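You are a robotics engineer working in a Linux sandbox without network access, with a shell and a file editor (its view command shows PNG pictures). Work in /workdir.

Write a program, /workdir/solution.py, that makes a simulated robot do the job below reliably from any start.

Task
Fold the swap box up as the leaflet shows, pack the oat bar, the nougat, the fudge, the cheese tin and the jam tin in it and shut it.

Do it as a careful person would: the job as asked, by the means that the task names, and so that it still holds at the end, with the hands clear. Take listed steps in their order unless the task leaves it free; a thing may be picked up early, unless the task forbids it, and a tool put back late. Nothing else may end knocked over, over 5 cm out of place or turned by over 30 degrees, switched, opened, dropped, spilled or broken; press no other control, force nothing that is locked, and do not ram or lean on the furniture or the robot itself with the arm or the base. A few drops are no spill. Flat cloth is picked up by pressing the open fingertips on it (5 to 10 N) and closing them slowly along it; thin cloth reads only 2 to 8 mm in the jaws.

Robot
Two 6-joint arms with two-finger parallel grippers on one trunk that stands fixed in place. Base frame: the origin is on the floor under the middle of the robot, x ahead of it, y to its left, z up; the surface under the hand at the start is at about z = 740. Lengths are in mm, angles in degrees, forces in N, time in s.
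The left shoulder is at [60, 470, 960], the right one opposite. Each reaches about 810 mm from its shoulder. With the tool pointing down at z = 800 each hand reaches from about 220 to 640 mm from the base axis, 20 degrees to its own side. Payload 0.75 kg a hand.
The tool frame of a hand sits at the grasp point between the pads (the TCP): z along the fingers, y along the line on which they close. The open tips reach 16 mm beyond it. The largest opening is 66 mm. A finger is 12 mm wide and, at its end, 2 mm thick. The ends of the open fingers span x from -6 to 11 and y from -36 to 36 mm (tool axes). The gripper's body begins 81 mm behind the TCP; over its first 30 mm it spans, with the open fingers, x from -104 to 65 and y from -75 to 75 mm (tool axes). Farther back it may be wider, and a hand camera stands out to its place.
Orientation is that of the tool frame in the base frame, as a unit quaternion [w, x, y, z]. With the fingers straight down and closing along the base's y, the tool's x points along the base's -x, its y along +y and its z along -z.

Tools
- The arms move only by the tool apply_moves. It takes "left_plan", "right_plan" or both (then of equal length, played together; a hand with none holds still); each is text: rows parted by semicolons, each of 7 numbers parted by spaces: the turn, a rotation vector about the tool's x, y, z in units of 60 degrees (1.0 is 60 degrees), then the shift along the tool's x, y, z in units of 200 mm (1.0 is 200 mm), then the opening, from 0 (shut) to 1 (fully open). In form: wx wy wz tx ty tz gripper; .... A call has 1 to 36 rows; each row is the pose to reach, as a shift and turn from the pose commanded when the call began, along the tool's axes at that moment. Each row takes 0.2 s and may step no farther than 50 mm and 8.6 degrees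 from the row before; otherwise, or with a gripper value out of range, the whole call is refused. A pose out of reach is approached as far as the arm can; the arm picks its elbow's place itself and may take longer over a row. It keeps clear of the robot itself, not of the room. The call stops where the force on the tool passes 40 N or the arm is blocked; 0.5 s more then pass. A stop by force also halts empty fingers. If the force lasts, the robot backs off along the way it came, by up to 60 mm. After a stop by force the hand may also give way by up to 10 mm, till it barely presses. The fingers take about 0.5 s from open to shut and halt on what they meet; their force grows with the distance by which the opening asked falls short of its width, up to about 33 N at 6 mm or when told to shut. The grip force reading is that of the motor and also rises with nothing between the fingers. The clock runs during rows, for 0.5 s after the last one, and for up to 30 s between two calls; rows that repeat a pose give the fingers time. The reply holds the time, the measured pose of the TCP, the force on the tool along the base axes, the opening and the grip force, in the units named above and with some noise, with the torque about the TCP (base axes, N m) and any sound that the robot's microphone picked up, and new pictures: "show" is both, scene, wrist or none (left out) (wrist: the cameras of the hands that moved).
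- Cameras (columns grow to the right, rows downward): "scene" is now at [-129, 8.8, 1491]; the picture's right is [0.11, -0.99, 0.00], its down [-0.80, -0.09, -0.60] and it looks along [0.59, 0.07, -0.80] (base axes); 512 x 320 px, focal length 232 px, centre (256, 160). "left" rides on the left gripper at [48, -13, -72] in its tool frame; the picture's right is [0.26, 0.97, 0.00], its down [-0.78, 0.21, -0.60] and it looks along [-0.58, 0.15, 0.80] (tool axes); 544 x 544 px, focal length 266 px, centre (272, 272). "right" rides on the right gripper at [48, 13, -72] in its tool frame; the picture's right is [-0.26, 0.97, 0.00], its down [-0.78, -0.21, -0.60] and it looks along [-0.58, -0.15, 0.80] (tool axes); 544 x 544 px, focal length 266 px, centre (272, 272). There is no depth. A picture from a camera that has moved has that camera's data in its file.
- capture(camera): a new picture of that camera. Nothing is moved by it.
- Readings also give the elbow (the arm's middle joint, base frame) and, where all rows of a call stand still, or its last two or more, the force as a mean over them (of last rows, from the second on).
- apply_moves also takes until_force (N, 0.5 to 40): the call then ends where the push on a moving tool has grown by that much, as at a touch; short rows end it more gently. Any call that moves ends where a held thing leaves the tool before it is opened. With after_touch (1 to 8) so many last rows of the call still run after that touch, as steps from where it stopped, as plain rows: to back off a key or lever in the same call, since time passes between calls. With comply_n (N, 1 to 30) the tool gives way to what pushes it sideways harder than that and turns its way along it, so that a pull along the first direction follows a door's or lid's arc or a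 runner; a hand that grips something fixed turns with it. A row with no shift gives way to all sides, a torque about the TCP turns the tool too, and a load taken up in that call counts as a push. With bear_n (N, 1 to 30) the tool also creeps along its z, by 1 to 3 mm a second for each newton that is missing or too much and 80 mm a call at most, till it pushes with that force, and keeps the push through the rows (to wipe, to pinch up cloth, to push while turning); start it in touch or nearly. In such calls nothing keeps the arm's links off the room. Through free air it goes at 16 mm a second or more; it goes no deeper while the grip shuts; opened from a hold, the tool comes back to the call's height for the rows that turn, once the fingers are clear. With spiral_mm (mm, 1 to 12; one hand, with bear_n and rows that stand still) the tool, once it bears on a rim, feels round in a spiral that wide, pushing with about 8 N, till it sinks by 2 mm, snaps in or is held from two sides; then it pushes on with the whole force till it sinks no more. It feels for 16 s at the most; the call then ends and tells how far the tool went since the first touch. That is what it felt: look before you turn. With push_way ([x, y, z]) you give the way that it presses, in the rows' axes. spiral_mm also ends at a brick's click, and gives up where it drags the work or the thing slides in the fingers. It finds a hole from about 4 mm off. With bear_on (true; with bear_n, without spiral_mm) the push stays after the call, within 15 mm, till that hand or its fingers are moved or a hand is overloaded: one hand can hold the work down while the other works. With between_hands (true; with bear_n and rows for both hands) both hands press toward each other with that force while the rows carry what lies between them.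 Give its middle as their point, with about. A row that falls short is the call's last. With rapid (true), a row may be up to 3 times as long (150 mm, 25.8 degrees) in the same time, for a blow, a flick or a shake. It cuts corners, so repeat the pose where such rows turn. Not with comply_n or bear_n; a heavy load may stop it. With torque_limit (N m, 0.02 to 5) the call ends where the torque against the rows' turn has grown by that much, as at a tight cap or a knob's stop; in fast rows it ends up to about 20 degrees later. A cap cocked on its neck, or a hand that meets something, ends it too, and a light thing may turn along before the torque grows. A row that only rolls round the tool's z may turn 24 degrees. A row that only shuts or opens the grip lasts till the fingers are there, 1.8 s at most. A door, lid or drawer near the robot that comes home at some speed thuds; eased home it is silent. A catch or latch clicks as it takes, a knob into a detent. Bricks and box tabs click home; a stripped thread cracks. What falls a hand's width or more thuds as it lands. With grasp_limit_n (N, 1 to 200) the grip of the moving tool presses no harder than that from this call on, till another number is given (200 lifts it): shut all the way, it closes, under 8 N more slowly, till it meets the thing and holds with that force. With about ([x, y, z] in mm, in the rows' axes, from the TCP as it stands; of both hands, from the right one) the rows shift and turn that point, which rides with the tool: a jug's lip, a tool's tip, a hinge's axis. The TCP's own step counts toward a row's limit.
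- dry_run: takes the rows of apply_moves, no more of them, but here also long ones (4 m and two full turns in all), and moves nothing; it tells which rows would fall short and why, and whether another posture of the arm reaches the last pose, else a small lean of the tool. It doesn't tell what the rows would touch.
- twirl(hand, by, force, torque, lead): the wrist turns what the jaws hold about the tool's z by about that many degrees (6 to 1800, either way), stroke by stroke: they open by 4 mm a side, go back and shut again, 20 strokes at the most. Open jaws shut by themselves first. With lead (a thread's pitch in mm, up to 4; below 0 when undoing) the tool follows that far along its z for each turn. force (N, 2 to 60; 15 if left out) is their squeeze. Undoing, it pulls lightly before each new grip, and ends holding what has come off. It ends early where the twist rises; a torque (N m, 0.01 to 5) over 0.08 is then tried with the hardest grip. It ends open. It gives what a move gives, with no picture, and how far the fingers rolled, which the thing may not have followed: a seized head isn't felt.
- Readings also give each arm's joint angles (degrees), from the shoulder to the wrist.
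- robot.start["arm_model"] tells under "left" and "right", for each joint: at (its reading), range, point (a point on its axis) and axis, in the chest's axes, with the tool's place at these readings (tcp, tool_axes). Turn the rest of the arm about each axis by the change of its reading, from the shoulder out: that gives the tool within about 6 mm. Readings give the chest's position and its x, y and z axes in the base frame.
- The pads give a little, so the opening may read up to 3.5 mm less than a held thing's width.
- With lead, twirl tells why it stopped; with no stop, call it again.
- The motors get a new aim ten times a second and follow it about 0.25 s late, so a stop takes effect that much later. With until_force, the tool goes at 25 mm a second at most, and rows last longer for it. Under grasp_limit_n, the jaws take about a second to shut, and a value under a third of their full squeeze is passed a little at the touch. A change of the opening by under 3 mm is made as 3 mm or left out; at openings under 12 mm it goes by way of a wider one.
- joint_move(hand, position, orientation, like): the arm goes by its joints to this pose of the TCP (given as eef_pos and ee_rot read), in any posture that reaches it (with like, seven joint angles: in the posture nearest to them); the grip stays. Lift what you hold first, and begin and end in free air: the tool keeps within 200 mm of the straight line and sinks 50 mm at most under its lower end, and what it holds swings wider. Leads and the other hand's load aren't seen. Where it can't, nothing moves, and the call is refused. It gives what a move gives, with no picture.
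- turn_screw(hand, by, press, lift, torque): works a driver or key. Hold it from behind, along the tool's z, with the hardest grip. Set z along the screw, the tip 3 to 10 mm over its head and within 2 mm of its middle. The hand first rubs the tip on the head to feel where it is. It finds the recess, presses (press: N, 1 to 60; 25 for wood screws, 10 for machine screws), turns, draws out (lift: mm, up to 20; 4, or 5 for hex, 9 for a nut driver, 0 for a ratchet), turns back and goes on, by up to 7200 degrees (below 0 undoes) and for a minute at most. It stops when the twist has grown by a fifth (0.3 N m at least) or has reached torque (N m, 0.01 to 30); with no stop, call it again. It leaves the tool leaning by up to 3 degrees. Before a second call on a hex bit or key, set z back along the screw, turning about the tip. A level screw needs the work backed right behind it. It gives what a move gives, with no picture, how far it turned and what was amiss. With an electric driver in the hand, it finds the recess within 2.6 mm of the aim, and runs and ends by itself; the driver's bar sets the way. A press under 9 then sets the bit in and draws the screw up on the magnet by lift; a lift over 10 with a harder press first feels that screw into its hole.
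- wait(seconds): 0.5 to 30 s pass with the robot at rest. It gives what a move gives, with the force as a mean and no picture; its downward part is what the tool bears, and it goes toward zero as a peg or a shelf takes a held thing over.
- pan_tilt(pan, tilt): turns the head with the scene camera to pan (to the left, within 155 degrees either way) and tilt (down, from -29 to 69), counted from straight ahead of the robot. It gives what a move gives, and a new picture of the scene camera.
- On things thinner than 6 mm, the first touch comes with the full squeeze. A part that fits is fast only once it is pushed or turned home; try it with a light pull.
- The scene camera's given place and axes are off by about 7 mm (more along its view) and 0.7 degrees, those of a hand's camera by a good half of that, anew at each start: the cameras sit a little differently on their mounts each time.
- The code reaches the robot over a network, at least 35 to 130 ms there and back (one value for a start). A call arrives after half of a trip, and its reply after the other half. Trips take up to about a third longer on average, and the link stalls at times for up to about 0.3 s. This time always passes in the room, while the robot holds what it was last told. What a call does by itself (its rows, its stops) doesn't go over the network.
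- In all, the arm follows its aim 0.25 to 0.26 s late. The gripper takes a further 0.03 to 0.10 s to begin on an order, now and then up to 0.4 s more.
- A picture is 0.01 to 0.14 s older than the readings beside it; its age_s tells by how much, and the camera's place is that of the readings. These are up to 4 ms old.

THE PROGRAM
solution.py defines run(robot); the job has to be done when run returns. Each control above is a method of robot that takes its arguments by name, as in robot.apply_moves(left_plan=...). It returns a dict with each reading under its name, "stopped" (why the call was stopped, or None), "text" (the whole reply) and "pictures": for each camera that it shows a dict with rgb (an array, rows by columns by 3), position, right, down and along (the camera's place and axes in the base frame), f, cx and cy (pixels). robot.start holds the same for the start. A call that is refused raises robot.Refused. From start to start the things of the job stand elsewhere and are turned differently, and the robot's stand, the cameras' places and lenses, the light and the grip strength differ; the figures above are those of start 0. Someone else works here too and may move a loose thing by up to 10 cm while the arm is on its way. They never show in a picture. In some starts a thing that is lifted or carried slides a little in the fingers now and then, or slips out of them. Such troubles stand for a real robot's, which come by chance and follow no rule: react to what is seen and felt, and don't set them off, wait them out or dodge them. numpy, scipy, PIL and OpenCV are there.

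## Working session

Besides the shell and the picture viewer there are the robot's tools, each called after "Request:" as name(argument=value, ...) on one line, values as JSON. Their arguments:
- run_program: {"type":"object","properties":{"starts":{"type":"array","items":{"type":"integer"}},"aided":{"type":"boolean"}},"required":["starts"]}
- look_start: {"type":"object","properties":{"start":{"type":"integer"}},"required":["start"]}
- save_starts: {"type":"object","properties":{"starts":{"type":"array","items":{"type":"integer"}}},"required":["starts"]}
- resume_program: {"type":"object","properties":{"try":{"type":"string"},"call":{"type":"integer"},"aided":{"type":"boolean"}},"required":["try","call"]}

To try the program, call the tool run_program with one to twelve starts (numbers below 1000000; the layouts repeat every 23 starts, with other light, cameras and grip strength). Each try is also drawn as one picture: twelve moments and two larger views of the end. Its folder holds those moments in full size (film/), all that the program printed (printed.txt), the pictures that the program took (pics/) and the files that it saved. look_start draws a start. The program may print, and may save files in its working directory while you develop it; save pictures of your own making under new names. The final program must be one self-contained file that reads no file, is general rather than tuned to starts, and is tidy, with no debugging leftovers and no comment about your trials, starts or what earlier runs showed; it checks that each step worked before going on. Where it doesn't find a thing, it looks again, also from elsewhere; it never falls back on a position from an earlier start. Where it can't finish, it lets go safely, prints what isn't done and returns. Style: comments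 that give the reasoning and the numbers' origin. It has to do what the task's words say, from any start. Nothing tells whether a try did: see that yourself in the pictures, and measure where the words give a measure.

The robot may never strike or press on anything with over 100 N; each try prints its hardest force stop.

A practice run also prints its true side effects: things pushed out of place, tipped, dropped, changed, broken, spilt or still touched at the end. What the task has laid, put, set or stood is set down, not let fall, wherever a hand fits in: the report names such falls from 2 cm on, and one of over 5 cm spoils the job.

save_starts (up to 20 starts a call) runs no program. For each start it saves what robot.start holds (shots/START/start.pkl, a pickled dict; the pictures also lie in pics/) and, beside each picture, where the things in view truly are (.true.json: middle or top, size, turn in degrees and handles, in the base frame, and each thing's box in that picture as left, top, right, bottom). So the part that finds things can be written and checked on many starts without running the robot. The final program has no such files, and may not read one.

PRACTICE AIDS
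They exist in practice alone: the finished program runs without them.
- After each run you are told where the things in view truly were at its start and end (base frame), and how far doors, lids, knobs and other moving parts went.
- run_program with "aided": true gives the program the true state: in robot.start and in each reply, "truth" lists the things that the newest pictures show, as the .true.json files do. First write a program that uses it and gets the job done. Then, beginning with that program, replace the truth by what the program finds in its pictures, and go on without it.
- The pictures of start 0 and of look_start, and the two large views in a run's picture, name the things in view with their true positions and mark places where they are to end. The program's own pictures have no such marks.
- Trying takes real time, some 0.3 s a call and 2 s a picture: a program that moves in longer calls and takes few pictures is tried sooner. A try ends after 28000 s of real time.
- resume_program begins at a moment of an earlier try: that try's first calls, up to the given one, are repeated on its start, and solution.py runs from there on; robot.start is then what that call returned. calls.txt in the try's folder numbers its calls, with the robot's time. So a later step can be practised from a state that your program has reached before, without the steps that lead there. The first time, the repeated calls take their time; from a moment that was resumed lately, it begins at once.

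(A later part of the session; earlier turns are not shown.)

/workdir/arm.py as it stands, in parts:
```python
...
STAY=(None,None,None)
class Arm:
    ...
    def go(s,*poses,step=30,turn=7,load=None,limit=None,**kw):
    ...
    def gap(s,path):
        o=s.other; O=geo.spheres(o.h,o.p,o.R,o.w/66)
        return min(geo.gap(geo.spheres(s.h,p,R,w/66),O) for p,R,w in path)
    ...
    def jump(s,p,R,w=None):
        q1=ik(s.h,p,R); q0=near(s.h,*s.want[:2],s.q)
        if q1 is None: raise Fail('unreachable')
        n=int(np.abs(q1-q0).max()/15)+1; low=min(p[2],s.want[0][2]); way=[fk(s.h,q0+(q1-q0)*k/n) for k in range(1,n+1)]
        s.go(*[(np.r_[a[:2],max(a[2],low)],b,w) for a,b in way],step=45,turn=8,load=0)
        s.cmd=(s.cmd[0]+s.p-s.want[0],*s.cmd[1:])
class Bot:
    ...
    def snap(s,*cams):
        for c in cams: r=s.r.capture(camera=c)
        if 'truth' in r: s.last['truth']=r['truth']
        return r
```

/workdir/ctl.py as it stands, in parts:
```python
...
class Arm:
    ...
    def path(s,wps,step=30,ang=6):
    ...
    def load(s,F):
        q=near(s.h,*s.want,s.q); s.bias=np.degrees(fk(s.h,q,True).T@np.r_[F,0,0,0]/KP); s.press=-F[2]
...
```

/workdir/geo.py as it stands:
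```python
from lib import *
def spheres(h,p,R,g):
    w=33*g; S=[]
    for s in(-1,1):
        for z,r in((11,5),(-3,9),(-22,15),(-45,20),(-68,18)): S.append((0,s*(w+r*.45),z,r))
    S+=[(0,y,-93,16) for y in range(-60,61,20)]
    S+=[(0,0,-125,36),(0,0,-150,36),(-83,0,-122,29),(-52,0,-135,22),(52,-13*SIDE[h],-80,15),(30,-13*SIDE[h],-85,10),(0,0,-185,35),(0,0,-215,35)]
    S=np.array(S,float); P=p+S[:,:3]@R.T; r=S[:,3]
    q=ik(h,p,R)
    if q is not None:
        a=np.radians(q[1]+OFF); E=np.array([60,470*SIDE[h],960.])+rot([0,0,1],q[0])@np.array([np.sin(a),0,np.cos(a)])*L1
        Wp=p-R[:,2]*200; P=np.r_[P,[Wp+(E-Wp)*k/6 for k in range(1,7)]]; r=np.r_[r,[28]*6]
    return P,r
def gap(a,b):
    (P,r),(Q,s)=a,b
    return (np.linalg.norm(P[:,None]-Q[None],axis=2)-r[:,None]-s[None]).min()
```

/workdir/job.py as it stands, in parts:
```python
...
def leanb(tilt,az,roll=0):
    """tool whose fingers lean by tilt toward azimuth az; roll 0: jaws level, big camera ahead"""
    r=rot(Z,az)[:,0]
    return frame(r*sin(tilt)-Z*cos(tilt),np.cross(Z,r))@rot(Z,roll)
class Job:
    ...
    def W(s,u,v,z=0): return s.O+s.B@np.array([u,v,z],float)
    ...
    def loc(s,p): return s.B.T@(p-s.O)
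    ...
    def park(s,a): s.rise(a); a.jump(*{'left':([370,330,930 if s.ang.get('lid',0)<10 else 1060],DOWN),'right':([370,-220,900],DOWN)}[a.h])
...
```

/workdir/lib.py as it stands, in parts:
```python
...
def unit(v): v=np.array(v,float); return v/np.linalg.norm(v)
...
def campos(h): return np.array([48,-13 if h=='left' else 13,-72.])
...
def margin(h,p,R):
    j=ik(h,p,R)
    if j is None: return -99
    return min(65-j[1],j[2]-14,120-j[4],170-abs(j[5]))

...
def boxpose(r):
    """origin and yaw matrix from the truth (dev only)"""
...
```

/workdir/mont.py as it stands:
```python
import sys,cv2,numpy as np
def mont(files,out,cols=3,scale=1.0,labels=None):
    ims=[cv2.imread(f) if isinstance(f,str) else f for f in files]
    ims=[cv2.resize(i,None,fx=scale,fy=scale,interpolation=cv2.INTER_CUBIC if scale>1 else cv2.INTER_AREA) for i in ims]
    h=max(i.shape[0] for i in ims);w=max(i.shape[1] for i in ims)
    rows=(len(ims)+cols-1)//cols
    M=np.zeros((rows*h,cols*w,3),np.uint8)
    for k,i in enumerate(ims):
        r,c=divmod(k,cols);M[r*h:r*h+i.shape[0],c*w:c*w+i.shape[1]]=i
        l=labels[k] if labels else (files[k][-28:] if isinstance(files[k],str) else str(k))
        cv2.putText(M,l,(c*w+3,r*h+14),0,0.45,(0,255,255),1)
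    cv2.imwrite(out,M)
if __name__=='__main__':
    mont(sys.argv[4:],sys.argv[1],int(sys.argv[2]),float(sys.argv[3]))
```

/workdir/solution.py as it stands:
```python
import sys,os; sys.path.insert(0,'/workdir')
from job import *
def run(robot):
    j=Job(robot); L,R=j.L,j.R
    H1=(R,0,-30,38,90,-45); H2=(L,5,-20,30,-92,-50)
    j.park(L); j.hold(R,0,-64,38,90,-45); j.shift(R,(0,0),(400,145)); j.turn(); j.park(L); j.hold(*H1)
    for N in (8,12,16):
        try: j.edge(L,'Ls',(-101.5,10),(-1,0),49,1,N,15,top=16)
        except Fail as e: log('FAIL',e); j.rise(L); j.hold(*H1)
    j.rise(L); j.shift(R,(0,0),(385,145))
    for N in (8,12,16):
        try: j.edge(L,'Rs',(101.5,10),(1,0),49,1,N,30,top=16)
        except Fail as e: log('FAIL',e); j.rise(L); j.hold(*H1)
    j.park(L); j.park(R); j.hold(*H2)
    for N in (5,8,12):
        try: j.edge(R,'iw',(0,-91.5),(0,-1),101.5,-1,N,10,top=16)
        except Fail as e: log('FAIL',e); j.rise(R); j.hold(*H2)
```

View /workdir/start0/pics/000_scene.png

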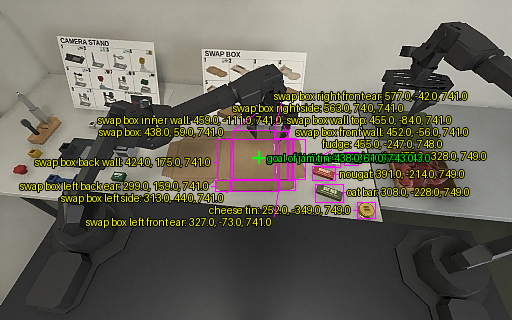

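```bash
cd /workdir; for d in runs/06[5678]_*; do echo $d $(wc -l < $d/calls.txt) $(ls $d/pics | grep -c png) $(stat -c %y $d/calls.txt | cut -c12-19) $(stat -c %w $d | cut -c12-19); done; stat -c %y solution.py full.py; ls runs/068_start2 runs/068_start2/pics | head -30; head -5 runs/068_start2/calls.txt; python3 mont.py /tmp/m.png 4 0.75 shots/{1,2,3,4,5,6,7,8,9,10,11,12}/pics/000_scene.png; cat shots/1/pics/000_left.json; python3 -c "
import json;d=json.load(open('shots/1/pics/000_scene.true.json'));print(d.keys());[print(t) for t in d['things'][:4]]; print([t['name'] for t in d['things']])"
```

```text
runs/065_start0 510 13 00:00:00 19:38:54
runs/066_start0 538 37 00:00:00 19:46:11
runs/067_start1 127 4 00:00:00 19:57:41
runs/067_start2 209 5 00:00:00 19:57:41
runs/067_start3 87 5 00:00:00 19:57:41
runs/067_start4 126 5 00:00:00 19:57:41
runs/068_start2 152 3 00:00:00 20:09:25
runs/068_start3 144 3 00:00:00 20:09:25
runs/068_start4 179 3 00:00:00 20:09:25
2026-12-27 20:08:26.788215709 +0000
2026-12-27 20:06:21.180756926 +0000
runs/068_start2:
calls.txt
film
film.png
log.txt
pics
printed.txt
solution.py
state.pkl

runs/068_start2/pics:
000_left.json
000_left.png
000_right.json
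000_right.png
000_scene.json
000_scene.png
1 2.6 s apply_moves
2 7.6 s apply_moves
3 9.0 s apply_moves
4 11.4 s apply_moves
5 12.8 s apply_moves
{"position": [304.9, -11.7, 1041.9], "right": [-0.2508, 0.9678, 0.0188], "down": [0.7825, 0.1913, 0.5926], "along": [0.57, 0.1633, -0.8053], "f": 265.9, "cx": 272.0, "cy": 272.0, "age_s": 0.029}dict_keys(['time_s', 'things'])
{'name': 'swap box', 'centre': [375.0, 21.0, 741.0], 'size': [203.0, 183.0, 3.0], 'yaw': -6.0, 'tilt': 0, 'foot_top_z': [740.0, 743.0], 'box': [236, 140, 284, 183]}
{'name': 'oat bar', 'centre': [285.0, -239.0, 749.0], 'size': [92.0, 34.0, 18.0], 'yaw': -89.0, 'tilt': 0, 'foot_top_z': [740.0, 758.0], 'box': [311, 175, 335, 185]}
{'name': 'swap box inside', 'top': [375.0, 23.0, 743.0], 'size': [176.0, 146.0], 'yaw': -6.0}
{'name': 'nougat', 'centre': [383.0, -270.0, 749.0], 'size': [80.0, 32.0, 18.0], 'yaw': -87.0, 'tilt': 0, 'foot_top_z': [740.0, 758.0], 'box': [317, 157, 337, 165]}
['swap box', 'oat bar', 'swap box inside', 'nougat', 'fudge', 'cheese tin', 'jam tin', 'swap box front wall', 'swap box left side', 'swap box wall top', 'swap box left front ear', 'swap box back wall', 'swap box inner wall', 'swap box right side', 'swap box right front ear', 'swap box left back ear']
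```

View /tmp/m.png

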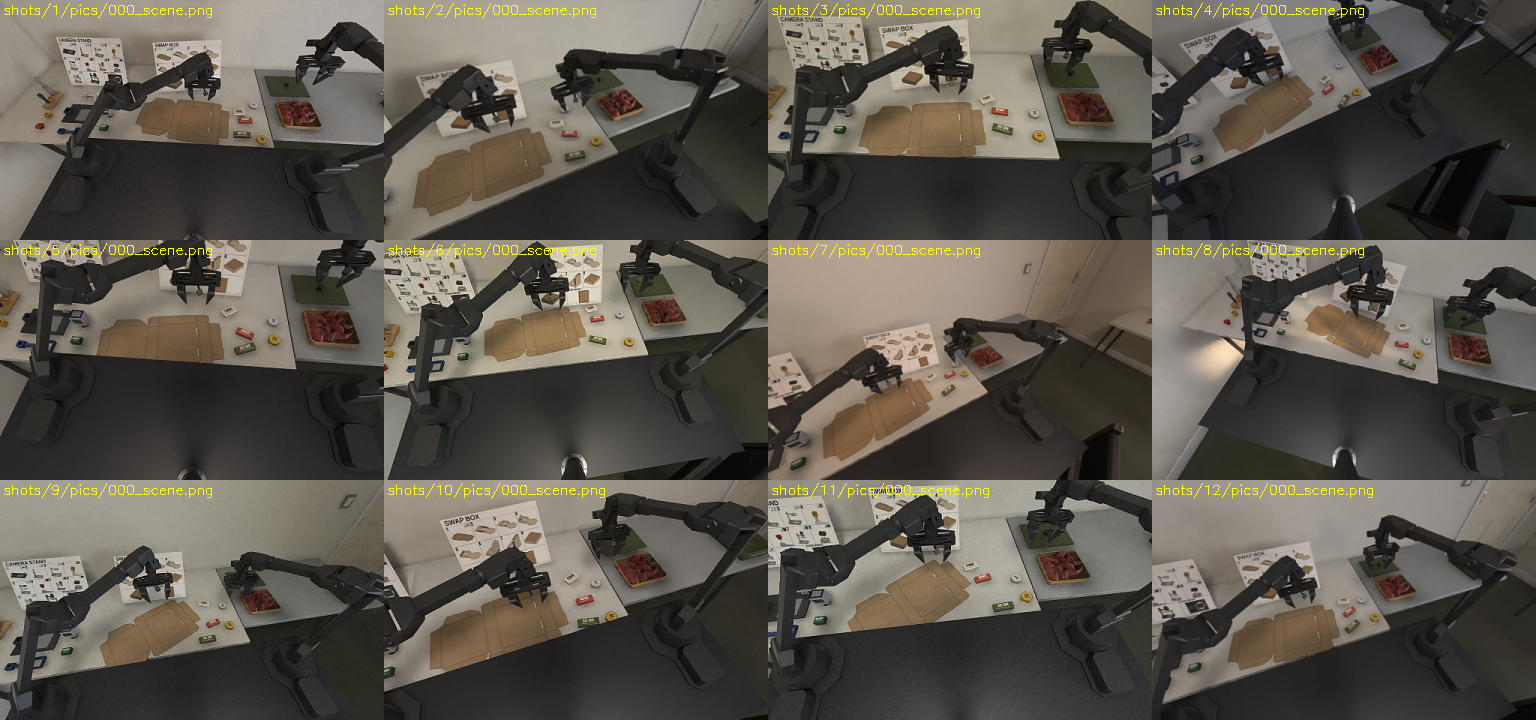

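```bash
cd /workdir; ls runs/05[0-4]*/pics/*.png | grep -v scene | head -30; python3 mont.py /tmp/m.png 3 0.9 shots/{1,4,7}/pics/000_left.png $(ls runs/051*/pics/*right.png | tail -3); ls runs/066_start0/film
```

```text
runs/050_start0/pics/357_left.png
00_566s.png
01_628s.png
02_656s.png
03_688s.png
04_716s.png
05_786s.png
06_807s.png
07_854s.png
08_885s.png
09_911s.png
10_924s.png
11_940s.pngls: cannot access 'runs/051*/pics/*right.png': No such file or directory
```

View /tmp/m.png

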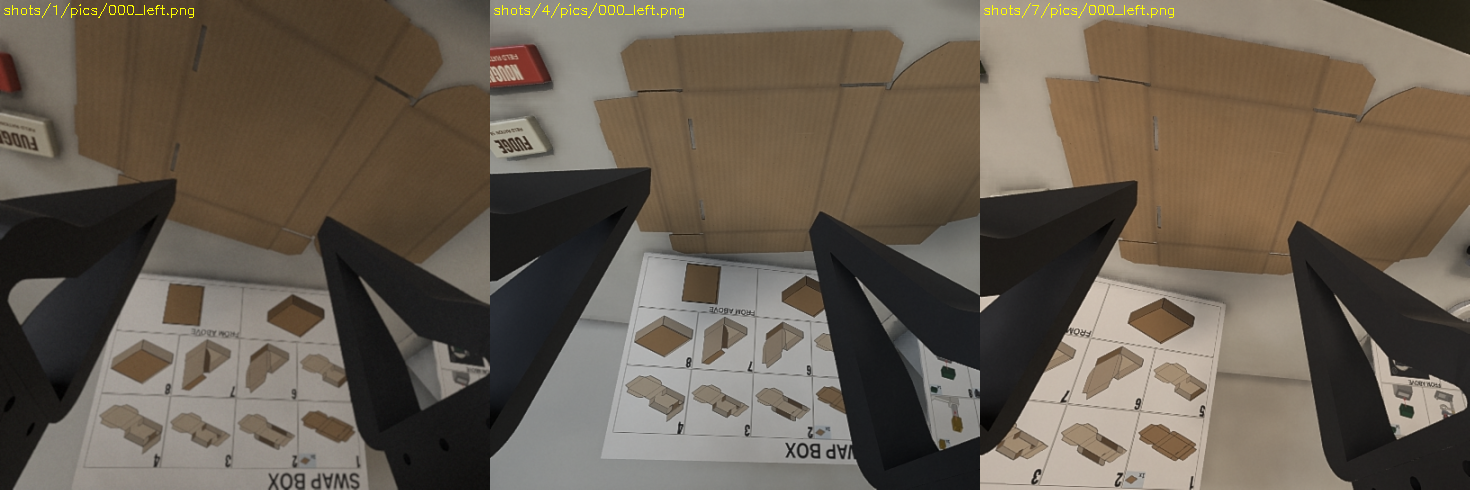

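```bash
cd /workdir; cp solution.py old/edge68.py; cat > solution.py <<'EOF'
import sys,os; sys.path.insert(0,'/workdir')
from job import *
def run(robot):
    j=Job(robot); L,R=j.L,j.R; rng=np.random.default_rng(int(abs(j.O[0]))); out=[]
    for a in (L,R):
        j.park(a.other); n=0
        while n<22:
            p=j.W(rng.uniform(-120,120),rng.uniform(-150,150),rng.uniform(90,230))
            M=leanb(rng.uniform(0,40),rng.uniform(-180,180),rng.uniform(-180,180))
            if margin(a.h,p,M)<4: continue
            c=p+M@campos(a.h); d=M@unit([-.25,0,1]); hit=j.loc(c+d*(740-c[2])/d[2])
            P,r=geo.spheres(a.h,p,M,1)
            if np.abs(hit[:2]).max()>90 or (np.hypot(np.maximum(P[:,0]-175,0),np.maximum(P[:,2]-833,0))-r).min()<40 or (P[:,0]+r).max()>580 or a.gap([(p,M,66)])<60: continue
            n+=1
            try: a.jump(p,M,66 if n%4 else 0); a.go(STAY,STAY)
            except Fail: continue
            if not j.fake:
                r=j.b.snap(a.h); out.append((a.h,r['pictures'][a.h],{k:v for k,v in j.b.last.items() if k!='pictures'},a.way.copy()))
        j.park(a)
    pickle.dump(out,open('cal.pkl','wb'))
EOF
python3 fake.py 0; python3 fake.py 1; python3 fake.py 2; python3 fake.py 3
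```

```text
calls 94 t 227.19999999999655
calls 94 t 236.59999999999616
calls 94 t 205.9999999999977
calls 92 t 200.79999999999785
```

Request:
run_program(starts=[0,1,2,3], aided=true)

```text
start 0: the program ran to its end; ended at 237 s after 138 calls; force stops 0; side effects: none; picture: runs/069_start0/film.png
truly, at the start (base frame, mm): swap box middle [438.0, 59.0, 741.0], turned 7.0 degrees; oat bar middle [308.0, -228.0, 749.0], turned -107.0 degrees; swap box inside top [438.0, 61.0, 743.0], turned 7.0 degrees; nougat middle [391.0, -214.0, 749.0], turned -106.0 degrees; fudge middle [455.0, -247.0, 748.0], turned -93.0 degrees; cheese tin middle [252.0, -349.0, 749.0], turned -81.0 degrees; jam tin middle [475.0, -328.0, 749.0], turned -88.0 degrees; swap box left side middle [313.0, 44.0, 741.0], turned to 0.0 degrees (shut 90.0, open 0.0); swap box left front ear middle [327.0, -73.0, 741.0], turned to -0.0 degrees (shut 90.0, open 0.0); swap box front wall middle [452.0, -56.0, 741.0], turned to -0.0 degrees (shut 90.0, open 0.0); swap box wall top middle [455.0, -84.0, 741.0], turned to -0.0 degrees (shut 90.0, open 0.0); swap box left back ear middle [299.0, 159.0, 741.0], turned to 0.0 degrees (shut 90.0, open 0.0); swap box inner wall middle [459.0, -111.0, 741.0], turned to 0.0 degrees (shut 90.0, open 0.0); swap box back wall middle [424.0, 175.0, 741.0], turned to -0.0 degrees (shut 90.0, open 0.0); swap box right side middle [563.0, 74.0, 741.0], turned to 0.0 degrees (shut 90.0, open 0.0); swap box right front ear middle [577.0, -42.0, 741.0], turned to -0.0 degrees (shut 90.0, open 0.0)
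truly, at the end (base frame, mm): swap box middle [438.0, 59.0, 741.0], turned 7.0 degrees; oat bar middle [308.0, -228.0, 749.0], turned -107.0 degrees; swap box inside top [438.0, 61.0, 743.0], turned 7.0 degrees; nougat middle [391.0, -214.0, 749.0], turned -106.0 degrees; fudge middle [455.0, -247.0, 748.0], turned -93.0 degrees; cheese tin middle [252.0, -349.0, 749.0], turned -81.0 degrees; jam tin middle [475.0, -328.0, 749.0], turned -88.0 degrees; swap box lid middle [411.0, 285.0, 741.0], turned to 0.0 degrees (shut 90.0, open 0.0); swap box lid flap middle [398.0, 391.0, 741.0], turned to 0.0 degrees (shut 90.0, open 0.0); swap box inner wall middle [459.0, -111.0, 741.0], turned to 0.0 degrees (shut 90.0, open 0.0); swap box left lid wing middle [295.0, 274.0, 741.0], turned to 0.0 degrees (shut 90.0, open 0.0); swap box left front ear middle [327.0, -73.0, 741.0], turned to -0.0 degrees (shut 90.0, open 0.0); swap box wall top middle [455.0, -84.0, 741.0], turned to -0.0 degrees (shut 90.0, open 0.0); swap box front wall middle [452.0, -56.0, 741.0], turned to -0.0 degrees (shut 90.0, open 0.0); swap box right lid wing middle [526.0, 302.0, 741.0], turned to 0.0 degrees (shut 90.0, open 0.0); swap box back wall middle [424.0, 175.0, 741.0], turned to -0.0 degrees (shut 90.0, open 0.0)
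truly, parts that move: swap box left side turns from 90 (shut) to 0 (open) degrees: 0 at the start, 0 to 0 on the way, 0 at the end; swap box left front ear turns from 90 (shut) to 0 (open) degrees: -0 at the start, -0 to -0 on the way, -0 at the end; swap box front wall turns from 90 (shut) to 0 (open) degrees: -0 at the start, -0 to -0 on the way, -0 at the end; swap box wall top turns from 90 (shut) to 0 (open) degrees: -0 at the start, -0 to -0 on the way, -0 at the end; swap box left back ear turns from 90 (shut) to 0 (open) degrees: 0 at the start, 0 to 0 on the way, 0 at the end; swap box inner wall turns from 90 (shut) to 0 (open) degrees: 0 at the start, 0 to 0 on the way, 0 at the end; swap box back wall turns from 90 (shut) to 0 (open) degrees: -0 at the start, -0 to -0 on the way, -0 at the end; swap box right side turns from 90 (shut) to 0 (open) degrees: 0 at the start, 0 to 0 on the way, 0 at the end

start 1: the program ran to its end; ended at 250 s after 138 calls; force stops 0; side effects: none; picture: runs/069_start1/film.png
truly, at the start (base frame, mm): swap box middle [375.0, 21.0, 741.0], turned -6.0 degrees; oat bar middle [285.0, -239.0, 749.0], turned -89.0 degrees; swap box inside top [375.0, 23.0, 743.0], turned -6.0 degrees; nougat middle [383.0, -270.0, 749.0], turned -87.0 degrees; fudge middle [439.0, -239.0, 748.0], turned -87.0 degrees; cheese tin middle [260.0, -341.0, 749.0], turned -115.0 degrees; jam tin middle [499.0, -335.0, 749.0], turned -45.0 degrees; swap box front wall middle [363.0, -95.0, 741.0], turned to -0.0 degrees (shut 90.0, open 0.0); swap box left side middle [250.0, 34.0, 741.0], turned to 0.0 degrees (shut 90.0, open 0.0); swap box wall top middle [360.0, -122.0, 741.0], turned to -0.0 degrees (shut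 90.0, open 0.0); swap box left front ear middle [238.0, -83.0, 741.0], turned to -0.0 degrees (shut 90.0, open 0.0); swap box back wall middle [387.0, 137.0, 741.0], turned to -0.0 degrees (shut 90.0, open 0.0); swap box inner wall middle [357.0, -150.0, 741.0], turned to 0.0 degrees (shut 90.0, open 0.0); swap box right side middle [501.0, 8.0, 741.0], turned to 0.0 degrees (shut 90.0, open 0.0); swap box right front ear middle [488.0, -109.0, 741.0], turned to -0.0 degrees (shut 90.0, open 0.0); swap box left back ear middle [262.0, 149.0, 741.0], turned to 0.0 degrees (shut 90.0, open 0.0)
truly, at the end (base frame, mm): swap box middle [375.0, 21.0, 741.0], turned -6.0 degrees; oat bar middle [285.0, -239.0, 749.0], turned -89.0 degrees; swap box inside top [375.0, 23.0, 743.0], turned -6.0 degrees; nougat middle [383.0, -270.0, 749.0], turned -87.0 degrees; fudge middle [439.0, -239.0, 748.0], turned -87.0 degrees; cheese tin middle [260.0, -341.0, 749.0], turned -115.0 degrees; jam tin middle [499.0, -335.0, 749.0], turned -45.0 degrees; swap box inner wall middle [357.0, -150.0, 741.0], turned to 0.0 degrees (shut 90.0, open 0.0); swap box wall top middle [360.0, -122.0, 741.0], turned to -0.0 degrees (shut 90.0, open 0.0); swap box lid flap middle [410.0, 353.0, 741.0], turned to 0.0 degrees (shut 90.0, open 0.0); swap box front wall middle [363.0, -95.0, 741.0], turned to -0.0 degrees (shut 90.0, open 0.0); swap box lid middle [399.0, 247.0, 741.0], turned to 0.0 degrees (shut 90.0, open 0.0); swap box left lid wing middle [283.0, 262.0, 741.0], turned to 0.0 degrees (shut 90.0, open 0.0); swap box right front ear middle [488.0, -109.0, 741.0], turned to -0.0 degrees (shut 90.0, open 0.0); swap box left front ear middle [238.0, -83.0, 741.0], turned to -0.0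 degrees (shut 90.0, open 0.0); swap box right lid wing middle [514.0, 238.0, 741.0], turned to 0.0 degrees (shut 90.0, open 0.0)
truly, parts that move: swap box front wall turns from 90 (shut) to 0 (open) degrees: -0 at the start, -0 to -0 on the way, -0 at the end; swap box left side turns from 90 (shut) to 0 (open) degrees: 0 at the start, 0 to 0 on the way, 0 at the end; swap box wall top turns from 90 (shut) to 0 (open) degrees: -0 at the start, -0 to -0 on the way, -0 at the end; swap box left front ear turns from 90 (shut) to 0 (open) degrees: -0 at the start, -0 to -0 on the way, -0 at the end; swap box back wall turns from 90 (shut) to 0 (open) degrees: -0 at the start, -0 to -0 on the way, -0 at the end; swap box inner wall turns from 90 (shut) to 0 (open) degrees: 0 at the start, 0 to 0 on the way, 0 at the end; swap box right side turns from 90 (shut) to 0 (open) degrees: 0 at the start, 0 to 0 on the way, 0 at the end; swap box right front ear turns from 90 (shut) to 0 (open) degrees: -0 at the start, -0 to -0 on the way, -0 at the end

start 2: the program ran to its end; ended at 221 s after 138 calls; force stops 0; side effects: none; picture: runs/069_start2/film.png
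truly, at the start (base frame, mm): swap box middle [411.0, 85.0, 741.0], turned -2.0 degrees; oat bar middle [289.0, -210.0, 749.0], turned -102.0 degrees; swap box inside top [411.0, 87.0, 743.0], turned -2.0 degrees; nougat middle [416.0, -238.0, 749.0], turned -116.0 degrees; fudge middle [505.0, -202.0, 748.0], turned -102.0 degrees; cheese tin middle [319.0, -335.0, 749.0], turned -100.0 degrees; jam tin middle [585.0, -281.0, 749.0], turned -76.0 degrees; swap box left side middle [285.0, 90.0, 741.0], turned to 0.0 degrees (shut 90.0, open 0.0); swap box front wall middle [407.0, -31.0, 741.0], turned to -0.0 degrees (shut 90.0, open 0.0); swap box left front ear middle [281.0, -28.0, 741.0], turned to -0.0 degrees (shut 90.0, open 0.0); swap box wall top middle [406.0, -59.0, 741.0], turned to -0.0 degrees (shut 90.0, open 0.0); swap box inner wall middle [405.0, -86.0, 741.0], turned to 0.0 degrees (shut 90.0, open 0.0); swap box left back ear middle [289.0, 205.0, 741.0], turned to 0.0 degrees (shut 90.0, open 0.0); swap box back wall middle [415.0, 201.0, 741.0], turned to -0.0 degrees (shut 90.0, open 0.0); swap box right side middle [537.0, 81.0, 741.0], turned to 0.0 degrees (shut 90.0, open 0.0); swap box right front ear middle [533.0, -37.0, 741.0], turned to -0.0 degrees (shut 90.0, open 0.0)
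truly, at the end (base frame, mm): swap box middle [411.0, 85.0, 741.0], turned -2.0 degrees; oat bar middle [289.0, -210.0, 749.0], turned -102.0 degrees; swap box inside top [411.0, 87.0, 743.0], turned -2.0 degrees; nougat middle [416.0, -238.0, 749.0], turned -116.0 degrees; fudge middle [505.0, -202.0, 748.0], turned -102.0 degrees; cheese tin middle [319.0, -335.0, 749.0], turned -100.0 degrees; jam tin middle [585.0, -281.0, 749.0], turned -76.0 degrees; swap box lid middle [419.0, 312.0, 741.0], turned to 0.0 degrees (shut 90.0, open 0.0); swap box left lid wing middle [303.0, 320.0, 741.0], turned to 0.0 degrees (shut 90.0, open 0.0); swap box inner wall middle [405.0, -86.0, 741.0], turned to 0.0 degrees (shut 90.0, open 0.0); swap box lid flap middle [423.0, 419.0, 741.0], turned to 0.0 degrees (shut 90.0, open 0.0); swap box wall top middle [406.0, -59.0, 741.0], turned to -0.0 degrees (shut 90.0, open 0.0); swap box back wall middle [415.0, 201.0, 741.0], turned to -0.0 degrees (shut 90.0, open 0.0); swap box left back ear middle [289.0, 205.0, 741.0], turned to 0.0 degrees (shut 90.0, open 0.0); swap box front wall middle [407.0, -31.0, 741.0], turned to -0.0 degrees (shut 90.0, open 0.0); swap box right lid wing middle [535.0, 311.0, 741.0], turned to 0.0 degrees (shut 90.0, open 0.0)
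truly, parts that move: swap box left side turns from 90 (shut) to 0 (open) degrees: 0 at the start, 0 to 0 on the way, 0 at the end; swap box front wall turns from 90 (shut) to 0 (open) degrees: -0 at the start, -0 to -0 on the way, -0 at the end; swap box left front ear turns from 90 (shut) to 0 (open) degrees: -0 at the start, -0 to -0 on the way, -0 at the end; swap box wall top turns from 90 (shut) to 0 (open) degrees: -0 at the start, -0 to -0 on the way, -0 at the end; swap box inner wall turns from 90 (shut) to 0 (open) degrees: 0 at the start, 0 to 0 on the way, 0 at the end; swap box left back ear turns from 90 (shut) to 0 (open) degrees: 0 at the start, 0 to 0 on the way, 0 at the end; swap box back wall turns from 90 (shut) to 0 (open) degrees: -0 at the start, -0 to -0 on the way, -0 at the end; swap box right side turns from 90 (shut) to 0 (open) degrees: 0 at the start, 0 to 0 on the way, 0 at the end

start 3: the program ran to its end; ended at 211 s after 136 calls; force stops 0; side effects: none; picture: runs/069_start3/film.png
truly, at the start (base frame, mm): swap box middle [367.0, 98.0, 741.0], turned 4.0 degrees; oat bar middle [361.0, -179.0, 749.0], turned -107.0 degrees; swap box inside top [367.0, 100.0, 743.0], turned 4.0 degrees; nougat middle [462.0, -176.0, 749.0], turned -98.0 degrees; fudge middle [536.0, -118.0, 748.0], turned -63.0 degrees; cheese tin middle [328.0, -335.0, 749.0], turned -85.0 degrees; jam tin middle [451.0, -337.0, 749.0], turned -95.0 degrees; swap box front wall middle [375.0, -18.0, 741.0], turned to -0.0 degrees (shut 90.0, open 0.0); swap box wall top middle [377.0, -46.0, 741.0], turned to -0.0 degrees (shut 90.0, open 0.0); swap box left side middle [241.0, 89.0, 741.0], turned to 0.0 degrees (shut 90.0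, open 0.0); swap box inner wall middle [379.0, -73.0, 741.0], turned to 0.0 degrees (shut 90.0, open 0.0); swap box left front ear middle [250.0, -28.0, 741.0], turned to -0.0 degrees (shut 90.0, open 0.0); swap box right side middle [493.0, 107.0, 741.0], turned to 0.0 degrees (shut 90.0, open 0.0); swap box right front ear middle [501.0, -10.0, 741.0], turned to -0.0 degrees (shut 90.0, open 0.0); swap box back wall middle [359.0, 214.0, 741.0], turned to -0.0 degrees (shut 90.0, open 0.0); swap box left back ear middle [233.0, 205.0, 741.0], turned to 0.0 degrees (shut 90.0, open 0.0)
truly, at the end (base frame, mm): swap box middle [367.0, 98.0, 741.0], turned 4.0 degrees; oat bar middle [361.0, -179.0, 749.0], turned -107.0 degrees; swap box inside top [367.0, 100.0, 743.0], turned 4.0 degrees; nougat middle [462.0, -176.0, 749.0], turned -98.0 degrees; fudge middle [536.0, -118.0, 748.0], turned -63.0 degrees; cheese tin middle [328.0, -335.0, 749.0], turned -85.0 degrees; jam tin middle [451.0, -337.0, 749.0], turned -95.0 degrees; swap box lid middle [351.0, 325.0, 741.0], turned to 0.0 degrees (shut 90.0, open 0.0); swap box right lid wing middle [467.0, 336.0, 741.0], turned to 0.0 degrees (shut 90.0, open 0.0); swap box inner wall middle [379.0, -73.0, 741.0], turned to 0.0 degrees (shut 90.0, open 0.0); swap box lid flap middle [343.0, 431.0, 741.0], turned to 0.0 degrees (shut 90.0, open 0.0); swap box back wall middle [359.0, 214.0, 741.0], turned to -0.0 degrees (shut 90.0, open 0.0); swap box wall top middle [377.0, -46.0, 741.0], turned to -0.0 degrees (shut 90.0, open 0.0); swap box left lid wing middle [235.0, 320.0, 741.0], turned to 0.0 degrees (shut 90.0, open 0.0); swap box right back ear middle [485.0, 223.0, 741.0], turned to 0.0 degrees (shut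 90.0, open 0.0); swap box front wall middle [375.0, -18.0, 741.0], turned to -0.0 degrees (shut 90.0, open 0.0)
truly, parts that move: swap box front wall turns from 90 (shut) to 0 (open) degrees: -0 at the start, -0 to -0 on the way, -0 at the end; swap box wall top turns from 90 (shut) to 0 (open) degrees: -0 at the start, -0 to -0 on the way, -0 at the end; swap box left side turns from 90 (shut) to 0 (open) degrees: 0 at the start, 0 to 0 on the way, 0 at the end; swap box inner wall turns from 90 (shut) to 0 (open) degrees: 0 at the start, 0 to 0 on the way, 0 at the end; swap box left front ear turns from 90 (shut) to 0 (open) degrees: -0 at the start, -0 to -0 on the way, -0 at the end; swap box right side turns from 90 (shut) to 0 (open) degrees: 0 at the start, 0 to 0 on the way, 0 at the end; swap box right front ear turns from 90 (shut) to 0 (open) degrees: -0 at the start, -0 to -0 on the way, -0 at the end; swap box back wall turns from 90 (shut) to 0 (open) degrees: -0 at the start, -0 to -0 on the way, -0 at the end
```

```bash
cd /workdir; cat > /tmp/a.py <<'EOF'
import sys; sys.path.insert(0,'/workdir')
from lib import *
import vis
from mont import mont
D=pickle.load(open('runs/069_start2/cal.pkl','rb'))
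print(D[0][1].keys(), D[0][2].keys())
T={}
for d in D:
    for t in d[2]['truth']: T[t['name']]=t
O,B=boxpose({'truth':list(T.values())})
for n,t in T.items():
    if 'pivot' in t: print(n,t.get('size'),B.T@(np.array(t['centre'])-O),B.T@(np.array(t['pivot'])-O))
mont([d[1]['rgb'][:,:,::-1].copy() for d in D[:18]],'/tmp/m.png',6,.5)
EOF
python3 /tmp/a.py
```

```text
dict_keys(['position', 'right', 'down', 'along', 'f', 'cx', 'cy', 'age_s', 'rgb']) dict_keys(['stopped', 'text', 't', 'left_eef_pos', 'left_ee_rot', 'left_force', 'left_moment', 'left_grip_width', 'left_grip_force', 'left_joint angles', 'left_elbow', 'right_eef_pos', 'right_ee_rot', 'right_force', 'right_moment', 'right_grip_width', 'right_grip_force', 'right_joint angles', 'right_elbow', "left joints allow a turn about the tool's z of", 'chest position', 'chest axes', 'head pan, tilt', 'truth'])
swap box inner wall None [   0.4 -171.3    1. ] [   0.6 -147.3    1. ]
swap box back wall None [ -0.  115.9   1. ] [-0.1 91.9  1. ]
swap box wall top None [   0.5 -144.3    1. ] [   0.3 -140.3    1. ]
swap box left back ear None [-126.1  115.3    1. ] [-127.1   88.2    1. ]
swap box lid None [ -0.1 226.9   1. ] [  0.1 140.9   1. ]
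swap box front wall None [   0.4 -116.3    1. ] [  0.5 -91.2   1. ]
swap box right back ear None [126.1 115.5   1. ] [127.1  88.5   1. ]
swap box left side None [-125.9    0.2    1. ] [-101.9    0.1    1. ]
swap box left front ear None [-125.6 -117.9    1. ] [-126.6  -88.9    1. ]
swap box left lid wing None [-116.3  230.7    1. ] [-97.1 227.4   1. ]
swap box right side None [126.3   0.4   1. ] [101.3  -0.5   1. ]
swap box right lid wing None [115.9 230.2   1. ] [ 97.  227.5   1. ]
swap box right front ear None [ 126.6 -117.7    1. ] [126.5 -88.7   1. ]
swap box lid flap None [  0. 334.   1.] [ -0.2 313.    1. ]
```

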